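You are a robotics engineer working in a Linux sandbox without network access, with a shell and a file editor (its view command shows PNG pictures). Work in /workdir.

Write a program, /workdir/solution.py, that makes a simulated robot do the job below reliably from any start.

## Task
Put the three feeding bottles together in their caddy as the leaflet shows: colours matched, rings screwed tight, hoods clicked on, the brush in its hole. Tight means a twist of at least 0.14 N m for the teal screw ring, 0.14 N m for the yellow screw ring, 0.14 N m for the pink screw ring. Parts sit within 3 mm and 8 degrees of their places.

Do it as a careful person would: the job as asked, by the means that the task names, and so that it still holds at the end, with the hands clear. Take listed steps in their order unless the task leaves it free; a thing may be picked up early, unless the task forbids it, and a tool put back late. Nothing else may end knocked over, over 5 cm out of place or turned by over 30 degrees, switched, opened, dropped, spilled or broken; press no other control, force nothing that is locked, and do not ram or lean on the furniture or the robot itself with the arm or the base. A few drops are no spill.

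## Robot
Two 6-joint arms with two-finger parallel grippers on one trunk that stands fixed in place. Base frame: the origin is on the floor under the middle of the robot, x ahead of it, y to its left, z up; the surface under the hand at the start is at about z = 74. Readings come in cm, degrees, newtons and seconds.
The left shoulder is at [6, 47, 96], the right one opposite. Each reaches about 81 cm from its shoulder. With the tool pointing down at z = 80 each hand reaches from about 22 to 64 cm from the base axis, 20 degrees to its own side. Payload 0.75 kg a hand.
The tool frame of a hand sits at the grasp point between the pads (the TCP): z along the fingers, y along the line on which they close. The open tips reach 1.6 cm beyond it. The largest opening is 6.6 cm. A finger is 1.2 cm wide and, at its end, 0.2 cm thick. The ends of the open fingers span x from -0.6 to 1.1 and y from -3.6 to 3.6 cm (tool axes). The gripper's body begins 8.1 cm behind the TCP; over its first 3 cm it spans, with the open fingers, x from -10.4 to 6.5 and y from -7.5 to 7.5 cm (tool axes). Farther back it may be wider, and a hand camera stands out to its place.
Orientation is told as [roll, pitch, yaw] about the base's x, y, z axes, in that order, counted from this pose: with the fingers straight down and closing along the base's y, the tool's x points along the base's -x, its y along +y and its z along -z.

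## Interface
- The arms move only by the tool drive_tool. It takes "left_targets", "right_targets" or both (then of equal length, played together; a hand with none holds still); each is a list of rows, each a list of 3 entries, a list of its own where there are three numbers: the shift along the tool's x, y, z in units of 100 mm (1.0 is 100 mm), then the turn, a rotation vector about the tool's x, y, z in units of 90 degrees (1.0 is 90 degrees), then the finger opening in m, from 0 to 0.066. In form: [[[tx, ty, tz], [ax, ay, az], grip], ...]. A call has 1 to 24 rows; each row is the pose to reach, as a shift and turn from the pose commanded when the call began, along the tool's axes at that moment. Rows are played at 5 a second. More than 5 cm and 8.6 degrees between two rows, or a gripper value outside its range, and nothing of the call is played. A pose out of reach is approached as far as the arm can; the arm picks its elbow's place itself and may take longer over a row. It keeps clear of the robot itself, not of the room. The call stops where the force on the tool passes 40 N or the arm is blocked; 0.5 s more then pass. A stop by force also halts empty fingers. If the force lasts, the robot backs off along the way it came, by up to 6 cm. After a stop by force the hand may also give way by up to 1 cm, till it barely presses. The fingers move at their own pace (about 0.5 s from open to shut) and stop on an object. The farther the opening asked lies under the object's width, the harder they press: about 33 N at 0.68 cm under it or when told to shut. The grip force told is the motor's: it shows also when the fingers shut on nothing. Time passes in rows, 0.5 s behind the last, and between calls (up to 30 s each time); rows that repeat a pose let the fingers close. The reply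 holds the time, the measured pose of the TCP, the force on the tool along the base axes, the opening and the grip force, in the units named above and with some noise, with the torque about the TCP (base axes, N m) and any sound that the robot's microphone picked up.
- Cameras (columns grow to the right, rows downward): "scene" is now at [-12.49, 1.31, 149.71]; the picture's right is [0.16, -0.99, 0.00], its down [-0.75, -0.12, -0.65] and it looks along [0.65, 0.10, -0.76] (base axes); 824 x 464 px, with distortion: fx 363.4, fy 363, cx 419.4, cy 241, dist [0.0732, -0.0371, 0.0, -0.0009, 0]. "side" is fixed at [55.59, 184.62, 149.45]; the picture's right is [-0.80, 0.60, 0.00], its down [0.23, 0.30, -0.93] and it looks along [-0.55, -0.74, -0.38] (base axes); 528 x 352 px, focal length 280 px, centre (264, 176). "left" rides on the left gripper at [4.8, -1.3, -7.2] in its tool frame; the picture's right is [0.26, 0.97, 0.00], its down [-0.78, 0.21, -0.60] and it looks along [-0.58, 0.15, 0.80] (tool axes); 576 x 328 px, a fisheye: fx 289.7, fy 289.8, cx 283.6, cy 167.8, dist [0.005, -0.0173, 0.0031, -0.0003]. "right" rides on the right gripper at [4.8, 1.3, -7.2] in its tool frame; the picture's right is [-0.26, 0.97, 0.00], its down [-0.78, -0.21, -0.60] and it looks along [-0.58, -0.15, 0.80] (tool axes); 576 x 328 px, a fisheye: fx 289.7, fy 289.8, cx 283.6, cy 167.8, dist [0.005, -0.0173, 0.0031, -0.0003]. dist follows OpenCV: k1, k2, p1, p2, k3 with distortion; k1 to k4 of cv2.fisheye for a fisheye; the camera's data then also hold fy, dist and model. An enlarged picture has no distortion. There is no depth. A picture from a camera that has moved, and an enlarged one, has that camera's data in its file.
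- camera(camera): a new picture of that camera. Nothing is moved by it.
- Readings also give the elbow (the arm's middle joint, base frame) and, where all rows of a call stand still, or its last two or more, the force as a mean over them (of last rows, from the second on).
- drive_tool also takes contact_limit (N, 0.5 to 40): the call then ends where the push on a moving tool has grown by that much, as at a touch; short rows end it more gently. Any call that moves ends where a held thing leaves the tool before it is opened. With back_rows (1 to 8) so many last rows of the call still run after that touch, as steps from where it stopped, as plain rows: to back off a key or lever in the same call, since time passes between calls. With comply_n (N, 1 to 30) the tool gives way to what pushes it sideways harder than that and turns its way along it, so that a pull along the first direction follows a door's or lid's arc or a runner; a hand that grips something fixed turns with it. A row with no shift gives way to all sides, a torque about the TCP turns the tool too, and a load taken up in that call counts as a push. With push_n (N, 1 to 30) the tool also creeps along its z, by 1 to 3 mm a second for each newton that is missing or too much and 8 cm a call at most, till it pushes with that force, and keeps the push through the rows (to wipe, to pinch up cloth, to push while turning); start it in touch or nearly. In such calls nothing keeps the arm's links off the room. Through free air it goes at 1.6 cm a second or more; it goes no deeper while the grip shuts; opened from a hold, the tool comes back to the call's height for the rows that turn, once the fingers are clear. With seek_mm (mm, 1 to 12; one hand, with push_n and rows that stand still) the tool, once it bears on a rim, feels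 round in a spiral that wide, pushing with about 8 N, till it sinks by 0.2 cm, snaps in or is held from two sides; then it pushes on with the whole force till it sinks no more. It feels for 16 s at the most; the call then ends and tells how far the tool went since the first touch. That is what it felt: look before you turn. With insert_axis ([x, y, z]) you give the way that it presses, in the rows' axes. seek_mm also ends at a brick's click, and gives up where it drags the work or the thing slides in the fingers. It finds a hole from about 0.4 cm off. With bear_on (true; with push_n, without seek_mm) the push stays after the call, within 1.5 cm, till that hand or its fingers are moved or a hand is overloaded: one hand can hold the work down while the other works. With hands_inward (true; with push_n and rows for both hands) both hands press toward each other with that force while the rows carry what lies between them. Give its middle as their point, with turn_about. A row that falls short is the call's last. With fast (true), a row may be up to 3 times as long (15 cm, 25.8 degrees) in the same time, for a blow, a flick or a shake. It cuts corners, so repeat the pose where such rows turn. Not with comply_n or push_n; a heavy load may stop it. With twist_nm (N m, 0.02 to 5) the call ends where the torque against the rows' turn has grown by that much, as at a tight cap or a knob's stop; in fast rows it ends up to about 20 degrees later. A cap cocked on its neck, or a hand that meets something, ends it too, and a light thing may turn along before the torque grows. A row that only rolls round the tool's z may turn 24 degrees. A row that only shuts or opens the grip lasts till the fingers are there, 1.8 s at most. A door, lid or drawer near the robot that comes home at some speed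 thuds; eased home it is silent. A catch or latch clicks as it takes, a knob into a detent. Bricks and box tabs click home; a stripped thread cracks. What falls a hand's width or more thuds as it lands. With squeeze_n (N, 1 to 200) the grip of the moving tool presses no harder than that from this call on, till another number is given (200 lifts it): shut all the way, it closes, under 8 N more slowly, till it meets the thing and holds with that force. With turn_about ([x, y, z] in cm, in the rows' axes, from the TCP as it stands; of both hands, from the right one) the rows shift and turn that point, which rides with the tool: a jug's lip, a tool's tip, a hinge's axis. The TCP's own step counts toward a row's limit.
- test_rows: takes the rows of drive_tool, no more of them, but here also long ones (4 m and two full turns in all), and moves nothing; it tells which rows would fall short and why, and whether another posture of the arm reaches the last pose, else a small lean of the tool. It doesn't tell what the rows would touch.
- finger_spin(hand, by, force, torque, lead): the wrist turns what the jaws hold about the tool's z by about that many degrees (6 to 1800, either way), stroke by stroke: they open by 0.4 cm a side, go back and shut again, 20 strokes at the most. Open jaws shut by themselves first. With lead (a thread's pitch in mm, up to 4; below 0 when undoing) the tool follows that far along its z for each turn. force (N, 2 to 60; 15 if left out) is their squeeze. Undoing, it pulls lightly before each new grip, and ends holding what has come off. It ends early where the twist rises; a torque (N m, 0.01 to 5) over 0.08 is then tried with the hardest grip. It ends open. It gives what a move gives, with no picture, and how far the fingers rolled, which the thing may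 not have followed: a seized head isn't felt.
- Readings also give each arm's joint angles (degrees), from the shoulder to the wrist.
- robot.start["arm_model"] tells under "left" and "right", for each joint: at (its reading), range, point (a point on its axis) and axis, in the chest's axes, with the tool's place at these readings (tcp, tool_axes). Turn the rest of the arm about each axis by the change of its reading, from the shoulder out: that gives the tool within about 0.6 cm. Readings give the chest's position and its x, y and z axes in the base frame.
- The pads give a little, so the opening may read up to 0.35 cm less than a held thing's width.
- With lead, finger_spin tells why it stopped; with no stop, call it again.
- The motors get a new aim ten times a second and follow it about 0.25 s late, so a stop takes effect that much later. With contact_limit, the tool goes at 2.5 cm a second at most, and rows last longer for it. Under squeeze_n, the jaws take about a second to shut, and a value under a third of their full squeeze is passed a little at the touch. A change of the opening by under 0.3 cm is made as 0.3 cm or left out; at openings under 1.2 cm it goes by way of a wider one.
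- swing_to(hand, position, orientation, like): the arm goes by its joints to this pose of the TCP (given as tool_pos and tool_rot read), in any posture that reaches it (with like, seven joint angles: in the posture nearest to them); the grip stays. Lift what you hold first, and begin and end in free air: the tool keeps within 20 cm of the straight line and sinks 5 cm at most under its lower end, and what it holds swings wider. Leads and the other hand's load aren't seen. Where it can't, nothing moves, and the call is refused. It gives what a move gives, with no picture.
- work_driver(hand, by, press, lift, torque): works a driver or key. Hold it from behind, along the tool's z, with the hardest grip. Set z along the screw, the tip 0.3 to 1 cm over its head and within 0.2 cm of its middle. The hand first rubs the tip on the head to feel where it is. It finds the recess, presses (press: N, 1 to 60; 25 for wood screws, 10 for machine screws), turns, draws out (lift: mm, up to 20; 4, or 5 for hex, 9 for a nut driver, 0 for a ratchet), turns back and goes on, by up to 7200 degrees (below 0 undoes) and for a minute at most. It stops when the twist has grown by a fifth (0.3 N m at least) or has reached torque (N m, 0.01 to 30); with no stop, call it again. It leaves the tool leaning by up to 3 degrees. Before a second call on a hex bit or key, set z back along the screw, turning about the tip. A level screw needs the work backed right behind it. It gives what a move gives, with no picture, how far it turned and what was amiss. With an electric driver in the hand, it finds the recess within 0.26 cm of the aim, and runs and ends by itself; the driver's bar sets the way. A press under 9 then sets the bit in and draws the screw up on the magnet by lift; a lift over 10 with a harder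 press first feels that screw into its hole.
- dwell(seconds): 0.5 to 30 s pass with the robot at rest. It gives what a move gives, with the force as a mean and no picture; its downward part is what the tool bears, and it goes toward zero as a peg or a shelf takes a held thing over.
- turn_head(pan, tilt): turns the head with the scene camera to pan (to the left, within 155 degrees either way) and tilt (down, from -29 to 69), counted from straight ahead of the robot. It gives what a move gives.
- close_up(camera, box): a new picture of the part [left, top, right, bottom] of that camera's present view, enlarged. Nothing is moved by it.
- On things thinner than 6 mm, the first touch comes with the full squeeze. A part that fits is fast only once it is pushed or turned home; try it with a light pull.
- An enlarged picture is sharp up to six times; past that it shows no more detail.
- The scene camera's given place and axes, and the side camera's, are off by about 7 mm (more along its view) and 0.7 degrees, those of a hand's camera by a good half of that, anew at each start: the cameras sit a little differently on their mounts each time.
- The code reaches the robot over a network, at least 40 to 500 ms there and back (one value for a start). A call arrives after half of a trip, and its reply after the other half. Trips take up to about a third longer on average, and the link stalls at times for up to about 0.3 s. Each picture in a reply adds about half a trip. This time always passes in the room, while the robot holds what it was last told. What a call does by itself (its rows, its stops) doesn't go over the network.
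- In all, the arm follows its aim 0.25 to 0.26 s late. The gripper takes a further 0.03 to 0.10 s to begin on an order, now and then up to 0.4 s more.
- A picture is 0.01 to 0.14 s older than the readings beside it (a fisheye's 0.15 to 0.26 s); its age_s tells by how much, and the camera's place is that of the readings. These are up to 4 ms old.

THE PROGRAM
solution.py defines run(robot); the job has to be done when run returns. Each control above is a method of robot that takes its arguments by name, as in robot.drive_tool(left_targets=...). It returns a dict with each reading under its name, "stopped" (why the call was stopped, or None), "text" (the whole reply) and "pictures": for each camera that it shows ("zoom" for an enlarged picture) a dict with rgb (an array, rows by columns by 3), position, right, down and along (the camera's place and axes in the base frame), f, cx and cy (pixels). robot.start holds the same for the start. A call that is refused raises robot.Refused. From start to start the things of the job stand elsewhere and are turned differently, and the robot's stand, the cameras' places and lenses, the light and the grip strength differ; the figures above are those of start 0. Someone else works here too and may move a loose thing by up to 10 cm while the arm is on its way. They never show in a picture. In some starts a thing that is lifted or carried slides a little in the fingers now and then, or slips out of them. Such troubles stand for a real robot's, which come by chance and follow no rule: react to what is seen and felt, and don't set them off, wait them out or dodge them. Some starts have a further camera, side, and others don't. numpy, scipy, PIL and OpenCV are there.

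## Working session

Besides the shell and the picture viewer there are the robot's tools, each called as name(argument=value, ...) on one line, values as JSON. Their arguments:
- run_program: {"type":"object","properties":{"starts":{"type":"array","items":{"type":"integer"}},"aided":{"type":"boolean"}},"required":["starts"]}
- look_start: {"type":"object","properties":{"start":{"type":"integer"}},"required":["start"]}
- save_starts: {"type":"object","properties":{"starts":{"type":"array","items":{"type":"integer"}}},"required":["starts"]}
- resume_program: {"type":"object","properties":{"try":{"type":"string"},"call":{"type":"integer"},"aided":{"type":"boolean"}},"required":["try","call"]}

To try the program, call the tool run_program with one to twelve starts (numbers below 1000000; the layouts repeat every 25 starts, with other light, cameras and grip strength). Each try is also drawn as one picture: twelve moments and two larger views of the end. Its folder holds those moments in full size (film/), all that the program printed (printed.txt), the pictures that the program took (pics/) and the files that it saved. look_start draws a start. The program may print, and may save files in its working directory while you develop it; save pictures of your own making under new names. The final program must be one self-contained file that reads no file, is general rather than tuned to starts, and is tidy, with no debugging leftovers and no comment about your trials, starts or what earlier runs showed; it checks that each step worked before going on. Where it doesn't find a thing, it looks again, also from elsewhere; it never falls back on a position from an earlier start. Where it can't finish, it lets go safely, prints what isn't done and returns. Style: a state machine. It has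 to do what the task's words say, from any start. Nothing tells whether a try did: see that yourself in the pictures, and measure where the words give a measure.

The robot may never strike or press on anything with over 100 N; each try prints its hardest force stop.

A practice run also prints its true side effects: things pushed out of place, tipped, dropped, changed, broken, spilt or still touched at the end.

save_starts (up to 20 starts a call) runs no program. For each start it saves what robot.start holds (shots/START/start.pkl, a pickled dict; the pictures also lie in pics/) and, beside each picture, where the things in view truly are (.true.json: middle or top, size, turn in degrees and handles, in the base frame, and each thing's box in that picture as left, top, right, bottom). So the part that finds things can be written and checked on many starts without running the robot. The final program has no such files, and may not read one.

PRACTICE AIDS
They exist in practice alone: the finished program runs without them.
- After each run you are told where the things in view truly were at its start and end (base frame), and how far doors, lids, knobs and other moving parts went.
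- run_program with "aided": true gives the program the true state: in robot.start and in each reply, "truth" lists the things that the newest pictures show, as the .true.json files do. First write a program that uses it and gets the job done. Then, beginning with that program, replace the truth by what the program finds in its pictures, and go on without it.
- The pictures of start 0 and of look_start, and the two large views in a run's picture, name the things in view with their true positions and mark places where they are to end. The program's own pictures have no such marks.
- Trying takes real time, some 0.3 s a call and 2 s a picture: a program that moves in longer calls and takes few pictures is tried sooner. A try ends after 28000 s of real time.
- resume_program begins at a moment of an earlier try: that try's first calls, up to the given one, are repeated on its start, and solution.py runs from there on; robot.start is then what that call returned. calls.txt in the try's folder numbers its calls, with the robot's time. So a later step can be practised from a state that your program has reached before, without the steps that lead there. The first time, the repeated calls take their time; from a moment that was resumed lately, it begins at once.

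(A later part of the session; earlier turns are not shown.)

```bash
cd /workdir && cat src/e_scene.py src/f_plan.py
```

```text
# ---------------------------------------------------------------- the scene

# The caddy stands on a mat that carries three pegs and the brush's stand (in the caddy's first axes).
MAT_LOW, MAT_HIGH = np.array([-22.2, -38.3, -4.0]), np.array([10.9, 33.6, -3.0])
PEG = Shape([(0, 0), (1.05, 0), (1.05, 5.5), (0, 5.5)])
BRUSH_STAND = Shape([(0.65, 0), (1.2, 0), (1.2, 2), (0.65, 2)])
POSTS = [(PEG, (-16.0, 20.25)), (PEG, (-5.5, 20.25)), (PEG, (5.0, 20.25)), (BRUSH_STAND, (-15.0, -14.8))]
# The leaflet leans back; its axes start at the middle one of the three discs printed on it.
DISC_LEVEL, DISC_RADIUS, DISC_PITCH, LEAFLET_LEAN = 1.15, 1.6, 5.1, 29
LEAFLET_LOW, LEAFLET_HIGH = np.array([0, -12.4, -5.8]), np.array([12, 29.8, 25.0])
# The plate that carries the arms, with the margin that the robot keeps from it (in the base frame).
ROBOT_PLATE = np.array([[-25, -64, 70], [17.8, 64, 83.8]])
# Room that is kept out of until it has been seen.
UNSEEN = np.array([[-35, -70, -4], [40, 70, 9.5]])
LEAFLET_UNSEEN = np.array([[16, -40, -4], [40, 40, 22]])


class Part:
    def __init__(self, kind, paint):
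        self.kind, self.paint = kind, paint
        self.pose = None
        self.seated = False
        self.hole = None
        self.fast = False
        self.turned = 0.0

    def __str__(self):
        return f"{self.paint} {self.kind}"

    @property
    def middle(self):
        return middle_of(self.kind, self.pose)

    @property
    def done(self):
        return self.seated and (self.fast or self.kind not in ("ring", "hood"))


class Scene:
    """What is known of the work place: the fixtures and where each part is."""

    def __init__(self, caddy):
        self.parts = [Part(kind, paint) for kind, paints in PAINTS.items() for paint in paints]
        self.boxes = {"unseen": (caddy, *UNSEEN), "leaflet": (caddy, *LEAFLET_UNSEEN)}
        self.anchor(caddy)

    def anchor(self, caddy):
        """Put the fixtures where this pose of the caddy has them."""
        self.caddy = self.frame = caddy
        self.table, self.mat = caddy[2, 3] + MAT_LOW[2], caddy[2, 3] + MAT_HIGH[2]
        self.boxes.update(caddy=(caddy, CADDY_LOW, CADDY_HIGH), mat=(caddy, MAT_LOW, MAT_HIGH),
                          robot=(pose(), *ROBOT_PLATE))
        self.posts = [(shape, caddy @ pose(position=[*place, MAT_HIGH[2]])) for shape, place in POSTS]

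    def move_caddy(self, caddy):
        """The caddy has slid to this pose, with all that sits in it."""
        for part in self.parts:
            if part.seated:
                part.pose = caddy @ inverse(self.caddy) @ part.pose
        self.caddy = caddy
        self.boxes["caddy"] = (caddy, CADDY_LOW, CADDY_HIGH)

    def local(self, point):
        return (point - self.frame[:3, 3]) @ self.frame[:3, :3]

    def spot(self, x, y, z=MAT_HIGH[2]):
        return self.frame[:3, 3] + self.frame[:3, :3] @ [x, y, z]

    def floor_at(self, point):
        local = self.local(point)[:2]
        return self.mat if np.all((local > MAT_LOW[:2]) & (local < MAT_HIGH[:2])) else self.table

    def find_leaflet(self, views):
        rows = [row_of_dots(view, self.caddy[2, 3] + DISC_LEVEL, DISC_RADIUS, DISC_PITCH) for view in views]
        rows = [row[0] for row in rows if row and 10 < self.local(row[0][:3, 3])[0] < 29]
        if rows:
            row = np.median(rows, 0)
            axes = about(2, math.degrees(math.atan2(row[1, 0], row[0, 0]))) @ about(1, LEAFLET_LEAN)
            self.boxes["leaflet"] = (pose(axes, row[:3, 3]), LEAFLET_LOW, LEAFLET_HIGH)

    # -- room

    def height(self, points):
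        """The distance of points from the table and the mat."""
        return self.clearance(points, ["caddy", "leaflet", "unseen", "robot", PEG, BRUSH_STAND, *self.parts])

    def solids(self, without=()):
        return ([post for post in self.posts if post[0] not in without]
                + [(BODIES[part.kind], part.pose) for part in self.parts
                   if part.pose is not None and part not in without])

    def clearance(self, points, without=(), cap=6.0):
        """The distance of points from everything known, up to a cap."""
        flat = points.reshape(-1, 3)
        least = np.minimum(flat[:, 2] - self.table, cap) if "table" not in without else np.full(len(flat), cap)
        for name, (place, low, high) in self.boxes.items():
            if name not in without:
                beyond = abs(apply(inverse(place), flat) - (low + high) / 2) - (high - low) / 2
                near = np.maximum(np.maximum(beyond[:, 0], beyond[:, 1]), beyond[:, 2]) < cap
                beyond = beyond[near]
                least[near] = np.minimum(least[near], norm(np.maximum(beyond, 0)) + np.minimum(beyond.max(1), 0))
        x, y, z = flat.T.copy()
        for shape, place in self.solids(without):
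            centre, reach = apply(place, shape.centre[None])[0], shape.radius + cap
            near = np.flatnonzero(z < centre[2] + reach)
            near = near[(x[near] - centre[0]) ** 2 + (y[near] - centre[1]) ** 2 < reach ** 2]
            if len(near):
                least[near] = np.minimum(least[near], shape.distance(apply(inverse(place), flat[near])))
        return least.reshape(points.shape[:-1])

    def hidden(self, eye, rays, depths, without=()):
        """Which rays meet something known before their depth."""
        blocked = np.zeros(len(rays), bool)
        for shape, place in self.solids(without):
            miss, depth = passing(shape, place, eye, rays, 0.1)
            blocked |= (miss < 0.1) & (depth < depths)
        for name, (place, low, high) in self.boxes.items():
            way = rays @ place[:3, :3] + 1e-9
            crossings = (np.array([low, high])[:, None] - apply(inverse(place), eye[None])) / way
            enters, leaves = crossings.min(0).max(1), crossings.max(0).min(1)
            blocked |= (enters < leaves) & (enters > 0) & (enters < depths) & (name not in without)
        return blocked

    def can_rest(self, kind, place):
        """Whether a part at this pose touches something and sinks into nothing."""
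        skin = apply(place, SKINS[kind])
        hollow = ["caddy"] * (kind in ("bottle", "brush")) + [part for part in self.parts if part.seated]
        return self.clearance(skin).min() < 0.7 and self.clearance(skin, hollow).min() > -0.9

    # -- finding the parts

    def agreement(self, kind, place, views, masks, without=()):
        """How well a placed part covers its colour (0 to 1), and how many views' worth of it is in sight."""
        shape, centre = PAINTED[kind], middle_of(kind, place)
        spots = np.stack(np.meshgrid(*[np.linspace(-1, 1, 30) * (shape.radius + 0.6)] * 2, [0]), -1).reshape(-1, 3)
        hits = total = sight = 0.0
        for view, mask in zip(views, masks):
            points = centre + spots @ frame_on(centre - view.eye).T
            if not view.inside(view.pixels(points)).any():
                continue
            miss, depth = passing(shape, place, view.eye, unit(points - view.eye))
            points, miss, depth = points[miss < 0.5], miss[miss < 0.5], depth[miss < 0.5]
            pixels, within = view.pixels(points), miss < 0
            painted = view.shows(mask, pixels)
            plain = view.shows(view.readable if kind == "ring" else ~view.blind, pixels)
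            if (plain & within).any():
                plain &= (painted & within) | ~self.hidden(view.eye, unit(points - view.eye), depth, without)
                hits += np.sum(painted & within) / within.sum()
                total += np.sum(plain & (within | painted)) / within.sum()
                sight += np.sum(plain & within) / within.sum()
        return hits / max(total, 0.05), sight

    def unexplained(self, view, paint, without=()):
        """The pixels of a colour that no known part accounts for."""
        mask = view.masks[paint]
        pixels = np.argwhere(mask[1::3, 1::3])
        taken = np.zeros(mask[1::3, 1::3].shape, np.uint8)
        for part in self.parts:
            if part.paint == paint and part.pose is not None and part not in without and len(pixels):
                shape = SOLID_BOTTLE if part.kind == "bottle" else BODIES[part.kind]
                rays = view.rays(3 * pixels[:, ::-1] + 1)
                under = passing(shape, part.pose, view.eye, rays, 0.2)[0] < 0.15
                for upper in without if part.seated else ():
                    under &= passing(BODIES[upper.kind], upper.pose, view.eye, rays)[0] > 0.5
                taken[tuple(pixels[under].T)] = 1
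        taken = cv2.dilate(cv2.resize(taken, mask.shape[::-1], interpolation=cv2.INTER_NEAREST), np.ones((5, 5)))
        return mask & (taken == 0)

    def patches(self, views, masks):
        """The thickest points of coloured patches over the work place, thickest first: (view number, pixel)."""
        found = []
        for number, (view, mask) in enumerate(zip(views, masks)):
            whole = filled(mask).astype(np.uint8)
            thickness = cv2.distanceTransform(whole, cv2.DIST_L2, 3)
            count, labels, stats, _ = cv2.connectedComponentsWithStats(whole)
            for label in np.flatnonzero(stats[1:, 4] > 60) + 1:
                pixel = np.unravel_index(np.argmax(thickness * (labels == label)), mask.shape)
                place = view.on_level(pixel[::-1], self.table + 3)
                scale, local = norm(place - view.eye) / view.lens["f"], self.local(place)
                if (stats[label, 4] * scale ** 2 > 2.4 and thickness[pixel] * scale > 0.3
                        and MAT_LOW[0] - 7 < local[0] < 38 and abs(local[1]) < 66):
                    found.append((-thickness[pixel] * scale, number, pixel[::-1]))
        return [(number, np.array(pixel, float)) for _, number, pixel in sorted(found)]

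    def guesses(self, kinds, view, mask, pixel):
        """Placed parts whose outline fits the patch at a pixel of one view: (kind, pose)."""
        floor = self.floor_at(view.on_level(pixel, self.table + 2.5))
        eyes, rays = edge_rays([view], [mask], view.on_level(pixel, floor + 2), 4 + 3 * ("vent" in kinds), 100)
        fits = {}
        for kind in kinds if len(rays) > 15 else ():
            shape = PAINTED[kind]
            for tilt in RESTS[kind]:
                for azimuth in range(0, 360, 45) if tilt % 180 else [0]:
                    start = resting(kind, [0, 0, floor], tilt, azimuth)
                    thick = apply(start, np.array([[0, 0, 6.2 if kind == "vent" else shape.centre[2]]]))[0]
                    if kind == "bottle":
                        thick -= shape.width * unit(np.cross(start[:3, 2], np.cross(view.rays(pixel), start[:3, 2])))
                    start = shifted(start, view.on_level(pixel, thick[2]) - thick)
                    place, share = fit_shape(shape, start, eyes, rays, (1.2, 0.8, 0.5, 0.3, 0.2, 0.12),
                                             (3, 3, 0.25, 6, 6, 30))
                    fits.setdefault((kind, tilt), []).append((share, kind, place))
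        fits = [max(same, key=lambda fit: fit[0]) for same in fits.values()]
        best = max([fit[0] for fit in fits], default=0)
        return [fit[1:] for fit in fits if fit[0] > max(0.25, 0.7 * best)]

    def judged(self, kind, place, views, masks, **options):
        """A pose fitted to all the views, and its merit; None where it does not hold up."""
        place, share = refined(kind, place, views, masks, **options)
        turned = right_way_round(kind, place, views)
        if turned is not place:
            place, share = refined(kind, turned, views, masks, **options)
        cover, sight = self.agreement(kind, place, views, masks)
        if cover < 0.64 or sight < 0.5 or not self.can_rest(kind, place):
            return None
        return cover + 0.3 * share - 0.04 / sight + 0.03 * (place[2, 2] > 0.85), kind, place

    def candidates(self, paint, views, former):
        """Placed parts that would explain the patches of a colour, best first: (merit, kind, pose)."""
        masks = [self.unexplained(view, paint) for view in views]
        kinds = [kind for kind in PAINTS if paint in PAINTS[kind]]
        found = [self.judged(kind, place, views, masks, spread=(1, 1, 0.3, 6, 6, 6)) for kind, place in former]
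        tried = []
        for number, pixel in self.patches(views, masks):
            view = views[number]
            spot, ray = view.on_level(pixel, self.table + 3), view.rays(pixel)
            settled = any(fit and fit[0] > 1.05 and norm(np.cross(middle_of(*fit[1:]) - view.eye, ray)) < 3.2
                          for fit in found[len(former):])
            if not settled and sum(norm(spot - old) < 2.5 for old in tried) < 3:
                tried.append(spot)
                found += [self.judged(kind, place, views, masks, spread=(3, 3, 0.6, 10, 10, 10))
                          for kind, place in self.guesses(kinds, view, masks[number], pixel)]
        return sorted(filter(None, found), key=lambda fit: -fit[0])

    def search(self, paint, views, former, out_of_sight):
        """Give the patches of a colour to the parts that are lost or out of sight; gives the parts found."""
        free = [part for part in self.parts if part.paint == paint and (part.pose is None or part in out_of_sight)]
        known = [(part.kind, former[part]) for part in free if part in former]
        found, spots = [], []
        for merit, kind, place in self.candidates(paint, views, known) if free else ():
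            spot = middle_of(kind, place)

            def remoteness(part):
                if part in former:
                    return norm(middle_of(kind, former[part]) - spot)
                return 15 if part.pose is None else 20 + norm(part.middle - spot)

            if all(norm(spot - other) > 3.2 for other in spots):
                spots.append(spot)
                owners = [part for part in free if part.kind == kind and part not in found
                          and (part.pose is None or merit > 0.95)]
                if owners:
                    found.append(min(owners, key=remoteness))
                    found[-1].pose = place
        return found

    def observe(self, views, target=None):
        """Bring the loose parts up to date with these views; gives those that were seen."""
        seen, out_of_sight, former = [], [], {}
        for part in self.parts:
            if part.pose is not None and not part.seated:
                masks = [self.unexplained(view, part.paint, [part]) for view in views]
                cover, sight = self.agreement(part.kind, part.pose, views, masks, [part])
                if sight < 0.5:
                    out_of_sight.append(part)
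                elif cover > 0.8 and part is not target:
                    seen.append(part)
                else:
                    former[part] = part.pose
        for part in former:
            part.pose = None
        paints = dict.fromkeys(part.paint for part in self.parts)
        while paints:
            found = [part for paint in paints for part in self.search(paint, views, former, out_of_sight)]
            seen, out_of_sight = seen + found, [part for part in out_of_sight if part not in found]
            paints = dict.fromkeys(part.paint for part in self.parts if part.pose is None and found)
        return seen


# ---------------------------------------------------------------- planning

def hand_balls(arm, opening):
    """Balls (x, y, z, radius) in tool axes that fill the hand; those of its body include a margin."""
    levels = FINGER.reshape(3, 4, 3)[::-1]
    balls = []
    for z in (1.47, 1.0, 0.35, -0.6, -1.9, -3.6):
        (back, inner), (front, outer) = [[np.interp(z, levels[:, 0, 2], levels[:, corner, axis]) for axis in (0, 1)]
                                         for corner in (0, 3)]
        radius = (outer - inner) / 2
        balls += [[x, side * (opening / 2 + inner + radius), z, radius]
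                  for x in np.linspace(back + radius, front - radius, 3) for side in (1, -1)]
    balls += [[x, side * (opening / 2 + 1.6), -6.3, 1.8] for x in (-1.6, 0.6) for side in (1, -1)]
    balls += [[x, y, -9.2, 2.0] for x in (-2.3, 1.3) for y in np.linspace(-6.3, 6.3, 7)]
    balls += [[5.1, -1.3 * arm.side, -7.5, 2.3], [3.8, -1.3 * arm.side, -10, 2.3]]
    balls += [[x, 0, -11.4, 3.4] for x in (-9.7, -7, -4)] + [[0, 0, z, 4.2] for z in (-13, -16.5, -20)]
    return np.array(balls)


class Hold:
    """A way to hold a part. The fingers close across its axis; slant is their angle from that axis.

    Their tips reach past the axis by depth. Where they come from the part's top they stay above its
    height low, from its bottom under high; with low equal to high they aim at that height."""

    def __init__(self, slant, roll, low, high, depth, width, play, cost, seats):
        axes = pointing(0, slant, roll)
        reach = depth * math.cos(math.radians(slant)) + 0.65 * math.sin(math.radians(slant)) * np.sign(90.1 - slant)
        self.height = (low if slant <= 90 else high) + reach * (low != high)
        self.tool = pose(axes, self.height * UP - axes @ [0.2, 0, 1.6 - depth])
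        self.slant, self.roll, self.width, self.cost, self.seats = slant, roll, width, cost, seats
        self.opening = min(width + play, FULL_OPENING)


def holds_on(low, high, depth, width, slants, best, cost=0.0, seats=(0, 180), play=1.8):
    return [Hold(slant, roll, low, high, depth, width, play, cost + abs(slant - best) / 25 + roll / 180,
                 roll in seats and slant < 80) for slant in slants for roll in (0, 180)]


def tight_holds(heights, width, slants, depth=0.5):
    return [hold for height in heights
            for hold in holds_on(height, height, depth, width, range(*slants, 5), 90, 3.0, (), 1.0)]


STEEP = (0, 15, 25, 35, 45, 55, 65)
HOLDS = {
    "bottle": (holds_on(4.9, 8.0, 1.5, 5.4, (25, 35, 45, 55, 65, 75, 90, 105, 120, 135), 40, seats=[0])
               + holds_on(2.5, 5.0, 1.2, 5.4, (45, 60, 75, 90, 105, 120, 130, 140), 90, 0.5, ())),
    "vent": (holds_on(6.62, 7.5, 0.7, 2.1, STEEP, 30)
             + holds_on(6.35, 6.35, 0.7, 4.0, (30, 45, 60, 75, 90, 105, 120, 135), 75, 1.0, (), 1.4)
             + holds_on(3.6, 3.6, 0.5, 0.8, (70, 80, 90, 100, 110, 120, 135), 90, 1.5, (), 1.3)),
    "teat": (holds_on(0.45, 1.4, 0.9, 2.96, STEEP, 25)
             + holds_on(2.6, 3.9, 0.6, 1.15, (50, 70, 90, 110), 60, 2.5)),
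    "ring": holds_on(0.35, 2.0, 0.9, 5.16, STEEP + (115, 135, 150), 25),
    "hood": holds_on(0.6, 3.0, 1.0, 5.1, STEEP + (115, 135, 150), 25),
    "brush": holds_on(4.0, 6.0, 1.2, 1.2, (35, 45, 55, 65, 75, 90, 110, 130), 45),
}
# Shallower holds for getting a part out of a tight corner.
TIGHT_HOLDS = {
    "bottle": tight_holds((2.0, 4.0, 7.0), 5.4, (30, 150), 0.8),
    "vent": (tight_holds([7.3], 2.1, (20, 70)) + tight_holds([6.35], 4.0, (20, 150))
             + tight_holds((2.5, 3.5, 4.2), 0.8, (55, 145), 0.4)),
    "teat": tight_holds([1.2], 2.96, (0, 70)) + tight_holds([3.3], 1.15, (15, 130)),
    "ring": tight_holds([1.55], 5.16, (0, 180)) + tight_holds([2.55], 4.4, (20, 60), 0.4),
    "hood": tight_holds((1.6, 2.2), 5.1, (0, 180), 0.6),
    "brush": tight_holds((3.0, 5.0), 1.2, (40, 140)),
}
TURNING_HOLDS = holds_on(0.35, 2.0, 1.1, 5.16, range(0, 75, 10), 0, play=1.0)
PUSHING_HOLDS = holds_on(4.25, 5.0, 0, 0, STEEP, 0, play=0)
STROKE_STEP, LONGEST_STROKE = 5, 120
STANDOFF, LIFT = 7.0, 3.0
RELAY_RESTS = {"bottle": (0, 90), "vent": (75,), "teat": (0,), "ring": (0,), "hood": (0,), "brush": (88,)}
RELAY_COST = 6.0
WHOLE_BOTTLE = Shape([(0, 0), (2.7, 0), (2.7, 14), (1.7, 15.4), (0, 15.4)])


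class Planner:
    """Chooses holds, places to set a part down on its way, and paths."""

    def __init__(self, scene, arms):
        self.scene, self.arms = scene, arms

    def grasp_cost(self, arm, hold, tools, part, place, rise):
        """How awkward it is to take or leave a part at a place from these tool poses; infinite if it cannot be."""
        cost = np.full(len(tools), np.inf)
        able = np.flatnonzero((tools[:, 2, 2] < -0.2) & (arm.ease(tools) > 0))
        if len(able):
            tools, balls = tools[able], hand_balls(arm, hold.opening)
            ease = arm.ease(np.stack([tools, backed(tools, STANDOFF), shifted(tools, rise * UP)])).min(0)
            points = apply(np.stack([backed(tools, d) for d in (0, 1.5, 3.5, 6)]), balls[:, :3])
            room = (self.scene.clearance(points, [part, "table", "mat"]) - balls[:, 3]).min((0, 2))
            own = (BODIES[part.kind].distance(apply(inverse(place), points)) - balls[:, 3]).min((0, 2))
            ground = (self.scene.height(points[0]) - balls[:, 3]).min(1)
            awkward = (6 * np.maximum(1 - room, 0) ** 2 + 8 * np.maximum(0.25 - ground, 0)
                       + 20 * np.maximum(0.08 - own, 0) + np.maximum(1 - ease, 0)
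                       + abs(arm.joints_for(tools)[0][:, 3]) / 80 + 2 * abs(tools[:, 2, 1]))
            cost[able] = np.where((ease > 0) & (np.min([room, ground, own], 0) > -0.3), awkward, np.inf)
        return cost

    def grasps(self, part, place, holds, rise=LIFT, step=10):
        """For each arm and hold, the least cost of a grasp at a place."""
        around = place @ pose(about(2, np.arange(0, 360, step)))
        return np.array([[self.grasp_cost(arm, hold, around @ hold.tool, part, place, rise).min() + hold.cost / 2
                          for hold in holds] for arm in self.arms])

    def grasp(self, arm, hold, part, place, rise=LIFT, near=None):
        """The best tool pose for a hold at a place; with near, one that differs little from that pose."""
        tools = place @ pose(about(2, np.arange(0, 360, 2.5))) @ hold.tool
        cost = self.grasp_cost(arm, hold, tools, part, place, rise)
        if near is not None:
            cost += norm(turn_of(tools[:, :3, :3] @ near[:3, :3].T)) / 12
        if not np.isfinite(cost.min()):
            raise Setback(f"there is no room for the {arm.name} hand at the {part}")
        return tools[cost.argmin()]

    def best_hold(self, part, holds):
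        """The arm and the hold that serve best at a part where it is."""
        costs = self.grasps(part, part.pose, holds)
        i, j = np.unravel_index(costs.argmin(), costs.shape)
        return self.arms[i], holds[j]

    def resting_place(self, arm, hold, part):
        """A free place on which a held part can be put down as it is held."""
        places = self.free_places(part, 8)
        costs = [self.grasps(part, place, [hold])[self.arms.index(arm), 0] for place in places]
        return places[np.argmin(costs)] if np.isfinite(min(costs, default=np.inf)) else None

    def stroke(self, ring):
        """The best arm and hold for turning a ring, and the tool poses of its longest clockwise stroke."""
        around = ring.pose @ pose(about(2, -np.arange(0, 360, STROKE_STEP)))
        best, most = None, 0
        for arm, hold in itertools.product(self.arms, TURNING_HOLDS):
            tools = around @ hold.tool
            fine = (self.grasp_cost(arm, hold, tools, ring, ring.pose, -1.5) < 3) & (arm.ease(tools) > 0.5)
            fine &= abs(arm.joints_for(tools)[0][:, 4]) > 25
            runs = np.cumprod([np.roll(fine, -k) for k in range(LONGEST_STROKE // STROKE_STEP + 1)], 0).sum(0)
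            firsts = np.flatnonzero(runs == runs.max())
            merit = STROKE_STEP * (runs.max() - 1) - hold.slant - hold.roll / 9
            if runs.max() > 6 and (best is None or merit > most):
                best, most = (arm, hold, np.roll(tools, -firsts[len(firsts) // 2], 0)[:runs.max()]), merit
        if best is None:
            raise Setback(f"there is no room to turn the {ring}")
        return best

    def openings(self, part):
        """The holds that come into question for a part as it lies, and their costs for each arm."""
        holds = HOLDS[part.kind]
        costs = self.grasps(part, part.pose, holds, step=5)
        if costs.min() > 5:
            tight = self.grasps(part, part.pose, TIGHT_HOLDS[part.kind], step=5)
            best = np.argsort(tight.min(0))[:10]
            holds, costs = holds + [TIGHT_HOLDS[part.kind][k] for k in best], np.c_[costs, tight[:, best]]
        return holds, costs

    def free_places(self, part, count=5):
        """Poses in which a part can be set down with room round it."""
        scene = self.scene
        spots = np.array([scene.spot(x, y) for x in np.arange(-17, 2, 2.0) for y in np.arange(-32, 29, 2.0)])
        room = scene.clearance(spots + UP, [part, "table", "mat"], 8.0)
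        merit = room - 0.04 * norm((spots - [40, 0, 0])[:, :2])
        places = []
        for _ in range(count):
            best = np.argmax(merit)
            merit[norm(spots - spots[best]) < 9] = -np.inf
            for tilt in RELAY_RESTS[part.kind]:
                for azimuth in range(0, 360, 30) if tilt else [0]:
                    place = resting(part.kind, spots[best], tilt, azimuth)
                    skin = apply(place, SKINS[part.kind])
                    if (scene.clearance(skin, [part, "table", "mat"]).min() > 1.0
                            and scene.local(skin)[:, 0].min() > MAT_LOW[0]):
                        places.append(place)
        return places

    def walled_in(self, part, seats):
        """Whether the bottles, once they stand at their seats, would be in the way of taking a part."""
        posts, now = self.scene.posts, self.openings(part)[1].min()
        self.scene.posts = posts + [(WHOLE_BOTTLE, seat) for seat in seats]
        later = self.openings(part)[1].min()
        self.scene.posts = posts
        return later > now + 2

    def first_move(self, part, seat, rise, shunned, aside=False):
        """The first move of the cheapest way to a seat: (arm, hold, place to put the part), or None.

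        shunned lists the arms and holds that have failed. With aside, that move only sets the part down in the open."""
        holds, start = self.openings(part)
        start += [[shunned.count((arm, hold)) * 3 for hold in holds] for arm in self.arms]
        places = [seat]
        costs = [self.grasps(part, seat, holds, rise) + [0 if hold.seats else np.inf for hold in holds]]
        if aside or (start + costs[0]).min() > RELAY_COST + 2:
            places += self.free_places(part)
            costs += [self.grasps(part, place, holds) for place in places[1:]]
        costs = np.array(costs)
        steps = (costs[:, None] + costs[None]).min((2, 3)) + RELAY_COST
        onward = np.r_[0, np.full(len(places) - 1, np.inf)]
        for _ in range(3):
            onward = np.minimum(onward, (steps + onward).min(1))
        total = start + costs + onward[:, None, None]
        total[0] += np.inf if aside else 0
        k, i, j = np.unravel_index(total.argmin(), total.shape)
        return (self.arms[i], holds[j], places[k]) if np.isfinite(total.min()) else None

    # -- paths and places to look from

    def room(self, balls, tools, without=()):
        """How near balls that ride with the tool come to anything, for each tool pose."""
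        return (self.scene.clearance(apply(tools, balls[:, :3]), without) - balls[:, 3]).min(-1)

    def route(self, arm, goal, balls, without=()):
        """Joint angles to pass on the way to a goal. The arm rears up at the shoulder as far as it needs to."""
        start, end = arm.q, arm.joints_for(goal)[0]
        ends = self.room(balls, arm.tool_at(np.array([start, end])), without)
        rear = np.array([0, -1.0, 0, 0, 0, 0])
        best, most = None, -np.inf
        for first, last in sorted(itertools.product((0, 5, 11, 18, 27, 38, 50), repeat=2), key=sum):
            corners = [start] + [start + first * rear] * (first > 0) + [end + last * rear] * (last > 0) + [end]
            tools = arm.tool_at(np.vstack([np.linspace(a, b, int(abs(b - a).max() / 2.5) + 2)
                                           for a, b in zip(corners, corners[1:])]))
            away = norm(tools[:, None, :3, 3] - tools[[0, -1], :3, 3])
            wanted = np.minimum((np.minimum(ends, 1.0) - 0.3 + 0.15 * away).min(1), 1.5)
            spare = (self.room(balls, tools, without) - wanted).min()
            if spare > most:
                best, most = corners[1:], spare
            if spare > 0:
                break
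        return best

    def viewpoints(self, arm, target, distances, balls, rolls=(0,), without=()):
        """Tool poses with room round them that look at a target, and the camera's places there."""
        tools = np.vstack([looking_at(arm, target, distance, np.arange(-180, 180, 10), tilt, roll)
                           for distance in distances for tilt in range(0, 70, 10) for roll in rolls])
        tools = tools[(arm.ease(tools) > 0.3) & (abs(arm.joints_for(tools)[0][:, 3]) < 70)]
        tools = tools[self.room(balls, tools, without) > 1.5]
        return tools, (tools @ arm.camera_mount())[:, :3, 3]

    def overview(self, arm, target, distance, swing, slope=0.6):
        """A tool pose that looks down on a target from the arm's side of it, swung round it by an angle."""
        for farther in (0, -6, 6, 14, 24):
            tools, eyes = self.viewpoints(arm, target, [distance + farther], hand_balls(arm, arm.gap))
            if len(tools):
                outward = about(2, swing) @ unit((target - arm.shoulder) * [1, 1, 0])
                return tools[np.argmin(angle(target - eyes, slope * outward - UP))]
        raise Setback(f"the {arm.name} hand finds no place to look from")
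```

```bash
cd /workdir && sed -n 1,270p src/g_job.py
```

```text
# ---------------------------------------------------------------- the job

WORK_TOP = 74.0
CADDY_TOP = WORK_TOP - MAT_LOW[2]
# For each kind of part: the height of its seat over the caddy's top, how far over the seat it is clear
# of everything, how far over the seat it first meets its guide, and the squeeze that it is held with.
Fitting = collections.namedtuple("Fitting", "height rise entry squeeze")
FITTINGS = {"bottle": Fitting(-2.3, 4.0, 2.3, 25), "vent": Fitting(2.3, 7.5, 0.9, 14),
            "teat": Fitting(8.8, 2.5, 1.1, 2.5), "ring": Fitting(7.95, 6.0, 1.2, 20),
            "hood": Fitting(9.45, 5.0, 0.8, 200), "brush": Fitting(-2.3, 4.0, 2.3, 200)}
# Offsets (along the camera's view, across it) at which a part that does not go in is tried again.
PECKS = [(0, 0), (0.22, 0), (-0.22, 0), (0, 0.22), (0, -0.22), (0.42, 0.1), (-0.42, -0.1), (0.25, -0.35),
         (-0.25, 0.35), (0.25, 0.35), (-0.25, -0.35)]
THREAD_PITCH, THREAD_TURNS = 0.3, 2
TIGHT, TWIST_MARGIN = 0.14, 0.04  # N m
MOST_SETBACKS, MOST_SURVEYS = 30, 10


def in_short_order(arm, tools):
    """Numbers of the tool poses, each time going on to the nearest."""
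    q, at, left, order = arm.joints_for(tools)[0], arm.q, list(range(len(tools))), []
    while left:
        order.append(left.pop(int(np.argmin(norm(q[left] - at)))))
        at = q[order[-1]]
    return order


def levelled(caddy):
    """A measured pose of the caddy, stood level on the mat."""
    return pose(about(2, math.degrees(math.atan2(caddy[1, 0], caddy[0, 0]))), [*caddy[:2, 3], CADDY_TOP])


class Job:
    """The state machine. Each state is a method that gives the next state; a setback leads to recover."""

    def __init__(self, robot):
        self.robot = robot
        self.arms = [Arm(robot, name) for name in HANDS]
        self.scene = Scene(pose(position=[53, 0, CADDY_TOP]))
        self.planner = Planner(self.scene, self.arms)
        self.sightings = []
        self.colours = None
        self.stage = "bottle"
        self.surveys = self.setbacks = 0
        self.shunned = collections.defaultdict(list)
        self.part = self.arm = self.hold = self.place = self.hole = None
        self.held = None
        self.setting_aside = False
        self.views = []

    # -- moving

    def travel(self, arm, goal):
        for other in self.arms:
            if other is not arm:
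                self.park(other)
        self.go(arm, goal)

    def go(self, arm, goal):
        path, at = [], arm.q
        balls, without = hand_balls(arm, arm.gap), []
        if arm is self.arm and self.held is not None:
            load = apply(self.held, SKINS[self.part.kind][::3])
            balls, without = np.vstack([balls, np.c_[load, np.full(len(load), 0.3)]]), [self.part]
        for corner in self.planner.route(arm, goal, balls, without):
            path += list(arm.joint_path(at, corner))
            at = corner
        self.drive(arm, path)

    def drive(self, arm, path, **options):
        stopped = arm.follow(path, **options)
        if stopped:
            raise Setback(f"the {arm.name} arm was stopped: {stopped}")

    def park(self, arm):
        rest = pose(pointing(0, 0), [28, 47 * arm.side, 112])
        if arm.aim is None:
            arm.swing(rest)
        elif gap_between(arm.tool, rest)[0] > 5:
            self.go(arm, rest)

    def slide(self, goal, pace=1.0):
        """Move the working hand along a straight line."""
        self.drive(self.arm, self.arm.line(goal, pace))

    def let_go(self):
        """Open the working hand and draw it back along its fingers, or else upward."""
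        arm, self.held, self.setting_aside = self.arm, None, False
        arm.grip(max(self.hold.opening, min(arm.gap + 1, FULL_OPENING)))
        goals = [backed(arm.tool, STANDOFF), shifted(backed(arm.tool, 3), 4 * UP), shifted(arm.tool, 4 * UP)]
        for goal in goals:
            if arm.ease(goal) > -0.3:
                return self.slide(goal)

    def peck(self, tool, entry):
        """Lower the held part on to its guide and, if it enters, home; false where it is held up."""
        arm = self.arm
        self.slide(shifted(tool, (entry + 0.5) * UP), 0.7)
        miss = arm.settle(shifted(tool, (entry + 0.4) * UP))
        for height in ([entry - 0.8] if entry > 1 else []) + [-0.3]:
            self.drive(arm, [*arm.line(shifted(tool, height * UP), 0.3)])
            lag = arm.tool[2, 3] - tool[2, 3] - max(height, 0)
            note(f"peck {height:.1f} miss {miss:.2f} lag {lag:.2f}", arm.tool[:3, 3] - tool[:3, 3], arm.reply[arm.name + "_contact_force"])  # dev
            if lag > 0.35 and entry:
                return False
        return True

    def push(self, most):
        """Press straight down, harder and harder, till something snaps home."""
        arm, q = self.arm, self.arm.q
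        arm.heard = ""
        for force in np.arange(6, most + 1, 4):
            self.drive(arm, [q] * 2, press=force)
            note("push", force, arm.tool[:3, 3] - arm.tool_at(q)[:3, 3], arm.reply[arm.name + "_contact_force"], arm.heard)  # dev
            if "snap" in arm.heard:
                break
        self.drive(arm, [q] * 7, press=np.linspace(force, 0, 7))
        return "snap" in arm.heard

    def stroke(self, tools, force):
        """Grip the ring, turn it while pressing its bottle into the caddy, and let go; gives the twist."""
        arm, path = self.arm, self.arm.joints_for(tools)[0]
        arm.settle(tools[0], 0.1, 3)
        if abs(arm.grip(0, squeeze_n=200) - self.hold.width) > 0.5:
            raise Setback(f"the fingers missed the {self.part}")
        self.drive(arm, [path[0]] * 4 + [*path[1:]] + [path[-1]] * 3,
                   press=np.minimum(np.arange(1, len(path) + 7) / 4, 1) * force)
        twist = arm.reply[arm.name + "_torque"][2]
        note("stroke", force, "turned", self.part.turned, "T", twist, "F", arm.reply[arm.name + "_contact_force"], "defl", arm.aim + arm.slack(arm.q)[0] - arm.q - arm.wind_up(arm.q, force), "off", arm.tool[:3, 3] - tools[-1][:3, 3], arm.heard)  # dev
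        self.drive(arm, [path[-1]] * 4, press=np.linspace(0.75 * force, 1, 4))
        arm.grip(self.hold.opening)
        return twist

    # -- looking

    def look(self, arm, points, margin=6):
        arm.note(self.robot.dwell(seconds=0.5))
        return photograph(arm, points, margin)

    def sight(self, arm, margin=12):
        """Look at the caddy and calibrate on it; false if it was not found."""
        view = self.look(arm, apply(self.scene.caddy, CADDY_CORNERS), margin)
        found = sight_caddy(view, CADDY_TOP)
        if found is None:
            return False
        camera, info, self.colours = found
        if not any(other.arm is arm for other, _, _ in self.sightings):
            arm.white = white_of(view, camera)
        caddy = self.scene.caddy if self.sightings else view.camera @ inverse(camera)
        self.sightings.append((view, camera, info))
        self.scene.anchor(calibrate(self.arms, self.sightings, levelled(caddy))[0])
        return True

    def learn(self, arm, count=13):
        """Calibrate an arm on the caddy, from postures that differ as much as they can."""
        tools = self.planner.viewpoints(arm, self.scene.spot(-1, -2, 0), (28, 33, 40), hand_balls(arm, arm.gap),
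                                        (-135, -90, -45, 0, 45, 90, 135, 180))[0]
        tools = tools[angle(tools[:, :3, 2], -UP) < 55]
        q = arm.joints_for(tools)[0] / [15, 12, 25, 35, 25, 90]
        chosen = [int(np.argmin(norm(q - q.mean(0))))]
        while len(chosen) < count:
            chosen.append(int(np.argmax(norm(q[:, None] - q[chosen]).min(1))))
        for k in in_short_order(arm, tools[chosen]):
            self.travel(arm, tools[chosen[k]])
            self.sight(arm)

    def side_view(self, tool):
        """A tool pose that shows the part clearly, from another side than the hand at that pose does."""
        arm, part = self.arm, self.part
        tools, eyes = self.planner.viewpoints(arm, part.middle, (19, 25), hand_balls(arm, arm.gap),
                                              (self.hold.roll - 30, self.hold.roll + 30))
        if not len(tools):
            return None
        apart = angle(eyes - part.middle, (tool @ arm.camera_mount())[:3, 3] - part.middle)
        cost = abs(apart - 50) / 10 + norm(arm.joints_for(tools)[0] - arm.joints_for(tool)[0]) / 50
        order = np.argsort(cost)[:25]
        points = ball(part.middle, 1.5)
        cost = [cost[k] + 6 * self.scene.hidden(eyes[k], unit(points - eyes[k]), norm(points - eyes[k]) - 1.5,
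                                                [part, "mat"]).mean() for k in order]
        return tools[order[np.argmin(cost)]]

    def follow_part(self):
        """Sharpen the part's pose with one more view."""
        part, scene = self.part, self.scene
        self.views.append(self.look(self.arm, ball(part.middle, PAINTED[part.kind].radius + 2.5)))
        masks = [scene.unexplained(view, part.paint, [part]) for view in self.views]
        place, share = refined(part.kind, part.pose, self.views, masks, (1, 1, 0.3, 6, 6, 6))
        cover, sight = scene.agreement(part.kind, place, self.views[-1:], masks[-1:], [part])
        note("follow", part, place[:3, 3], place[:3, 2], f"moved {middle_of(part.kind, place) - part.middle} share {share:.2f} cover {cover:.2f} sight {sight:.2f}")  # dev
        if cover < 0.64 and sight > 0.15:
            raise Setback(f"the {part} is not where it was")
        part.pose = place

    def look_in_hand(self):
        """Measure how the part sits between the fingers; gives how far it has moved in them."""
        arm, part, shape = self.arm, self.part, PAINTED[self.part.kind]
        part.pose = arm.tool @ self.held
        view = self.look(arm, ball(part.middle, shape.radius + 1))
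        mask = self.scene.unexplained(view, part.paint, [part])
        eyes, rays = edge_rays([view], [mask], part.middle, shape.radius + 1.2, 400)
        if len(rays) < 30 or arm.gap < 0.25:
            raise Setback(f"the {part} does not show in the hand")
        held, share = fit_shape(shape, self.held, apply(inverse(view.tool), eyes), rays @ view.tool[:3, :3],
                                (0.5, 0.3, 0.2, 0.12, 0.08, 0.05, 0.04, 0.04), (0.4, 0.15, 0.4, 2, 6, 2))
        cover = self.scene.agreement(part.kind, view.tool @ held, [view], [mask], [part])[0]
        note("in hand", held[:3, 3], held[:3, 2], f"moved {held[:3, 3] - self.held[:3, 3]} {angle(held[:3, 2], self.held[:3, 2]):.1f} share {share:.2f} cover {cover:.2f} gap {arm.gap}")  # dev
        moved = norm(apply(held, SKINS[part.kind]) - apply(self.held, SKINS[part.kind])).max()
        self.held = held
        self.hold = copy.copy(self.hold)
        self.hold.tool = inverse(held)
        return moved

    def in_place(self, part, views):
        """Whether the views show a part sitting straight at its pose; None where they do not show it."""
        masks = [self.scene.unexplained(view, part.paint, [part]) for view in views]
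        place, share = refined(part.kind, part.pose, views, masks, (0.3, 0.3, 0.3, 4, 4, 4))
        cover, sight = self.scene.agreement(part.kind, place, views, masks, [part])
        off = middle_of(part.kind, place) - part.middle
        across = max(norm(np.cross(off, unit(part.middle - view.eye))) for view in views)
        note("in place?", part, off, f"across {across:.2f} tilt {angle(place[:3, 2], UP):.1f} share {share:.2f} cover {cover:.2f} sight {sight:.2f}")  # dev
        return None if sight < 0.2 else cover > 0.6 and across < 0.33 and angle(place[:3, 2], UP) < 7

    # -- seats

    def seat(self, kind, hole):
        along = BRUSH_HOLE_Y if kind == "brush" else DOTS[hole, 1]
        return self.scene.caddy @ pose(position=[0, along, FITTINGS[kind].height])

    def hole_for(self, part):
        """The hole of a part's colour, or else the nearest one that lacks such a part."""
        if part.paint in COLOURS:
            return self.colours.index(part.paint)
        taken = [other.hole for other in self.scene.parts if other.kind == part.kind and other.seated]
        return min(set(range(3)) - set(taken), key=lambda hole: abs(DOTS[hole, 1] - self.scene.local(part.middle)[1]))

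    def uppermost(self, hole):
        return [part for part in self.scene.parts if part.seated and part.hole == hole and part.kind != "brush"][-1:]

    # -- states

    def begin(self):
        for arm in self.arms:
            self.park(arm)
        return self.find_caddy

    def find_caddy(self):
        """Find the caddy with each hand's camera, and calibrate that arm on it."""
        for arm in self.arms:
            for distance, azimuth, tilt in itertools.product((42, 36, 48), (40, 25, 55), (25, 15)):
                tool = looking_at(arm, self.scene.caddy[:3, 3], distance, -azimuth * arm.side, tilt, 30 * arm.side)
                if arm.ease(tool) > 0:
                    self.travel(arm, tool)
                    if self.sight(arm, 60):
                        break
            else:
                return self.finish
            self.learn(arm)
        return self.survey

    def survey(self):
        """Look over the whole work place, every part of it from two sides."""
        if self.surveys == MOST_SURVEYS:
            return self.finish
        self.surveys += 1
        views = []
        for arm in self.arms[::-1]:
            targets = [self.scene.spot(x, y * arm.side - 2) for x in (-13, 11) for y in (9, 9, 32, 32)]
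            tools = np.array([self.planner.overview(arm, target, 44, (-1) ** k * (28 + 17 * self.surveys))
```

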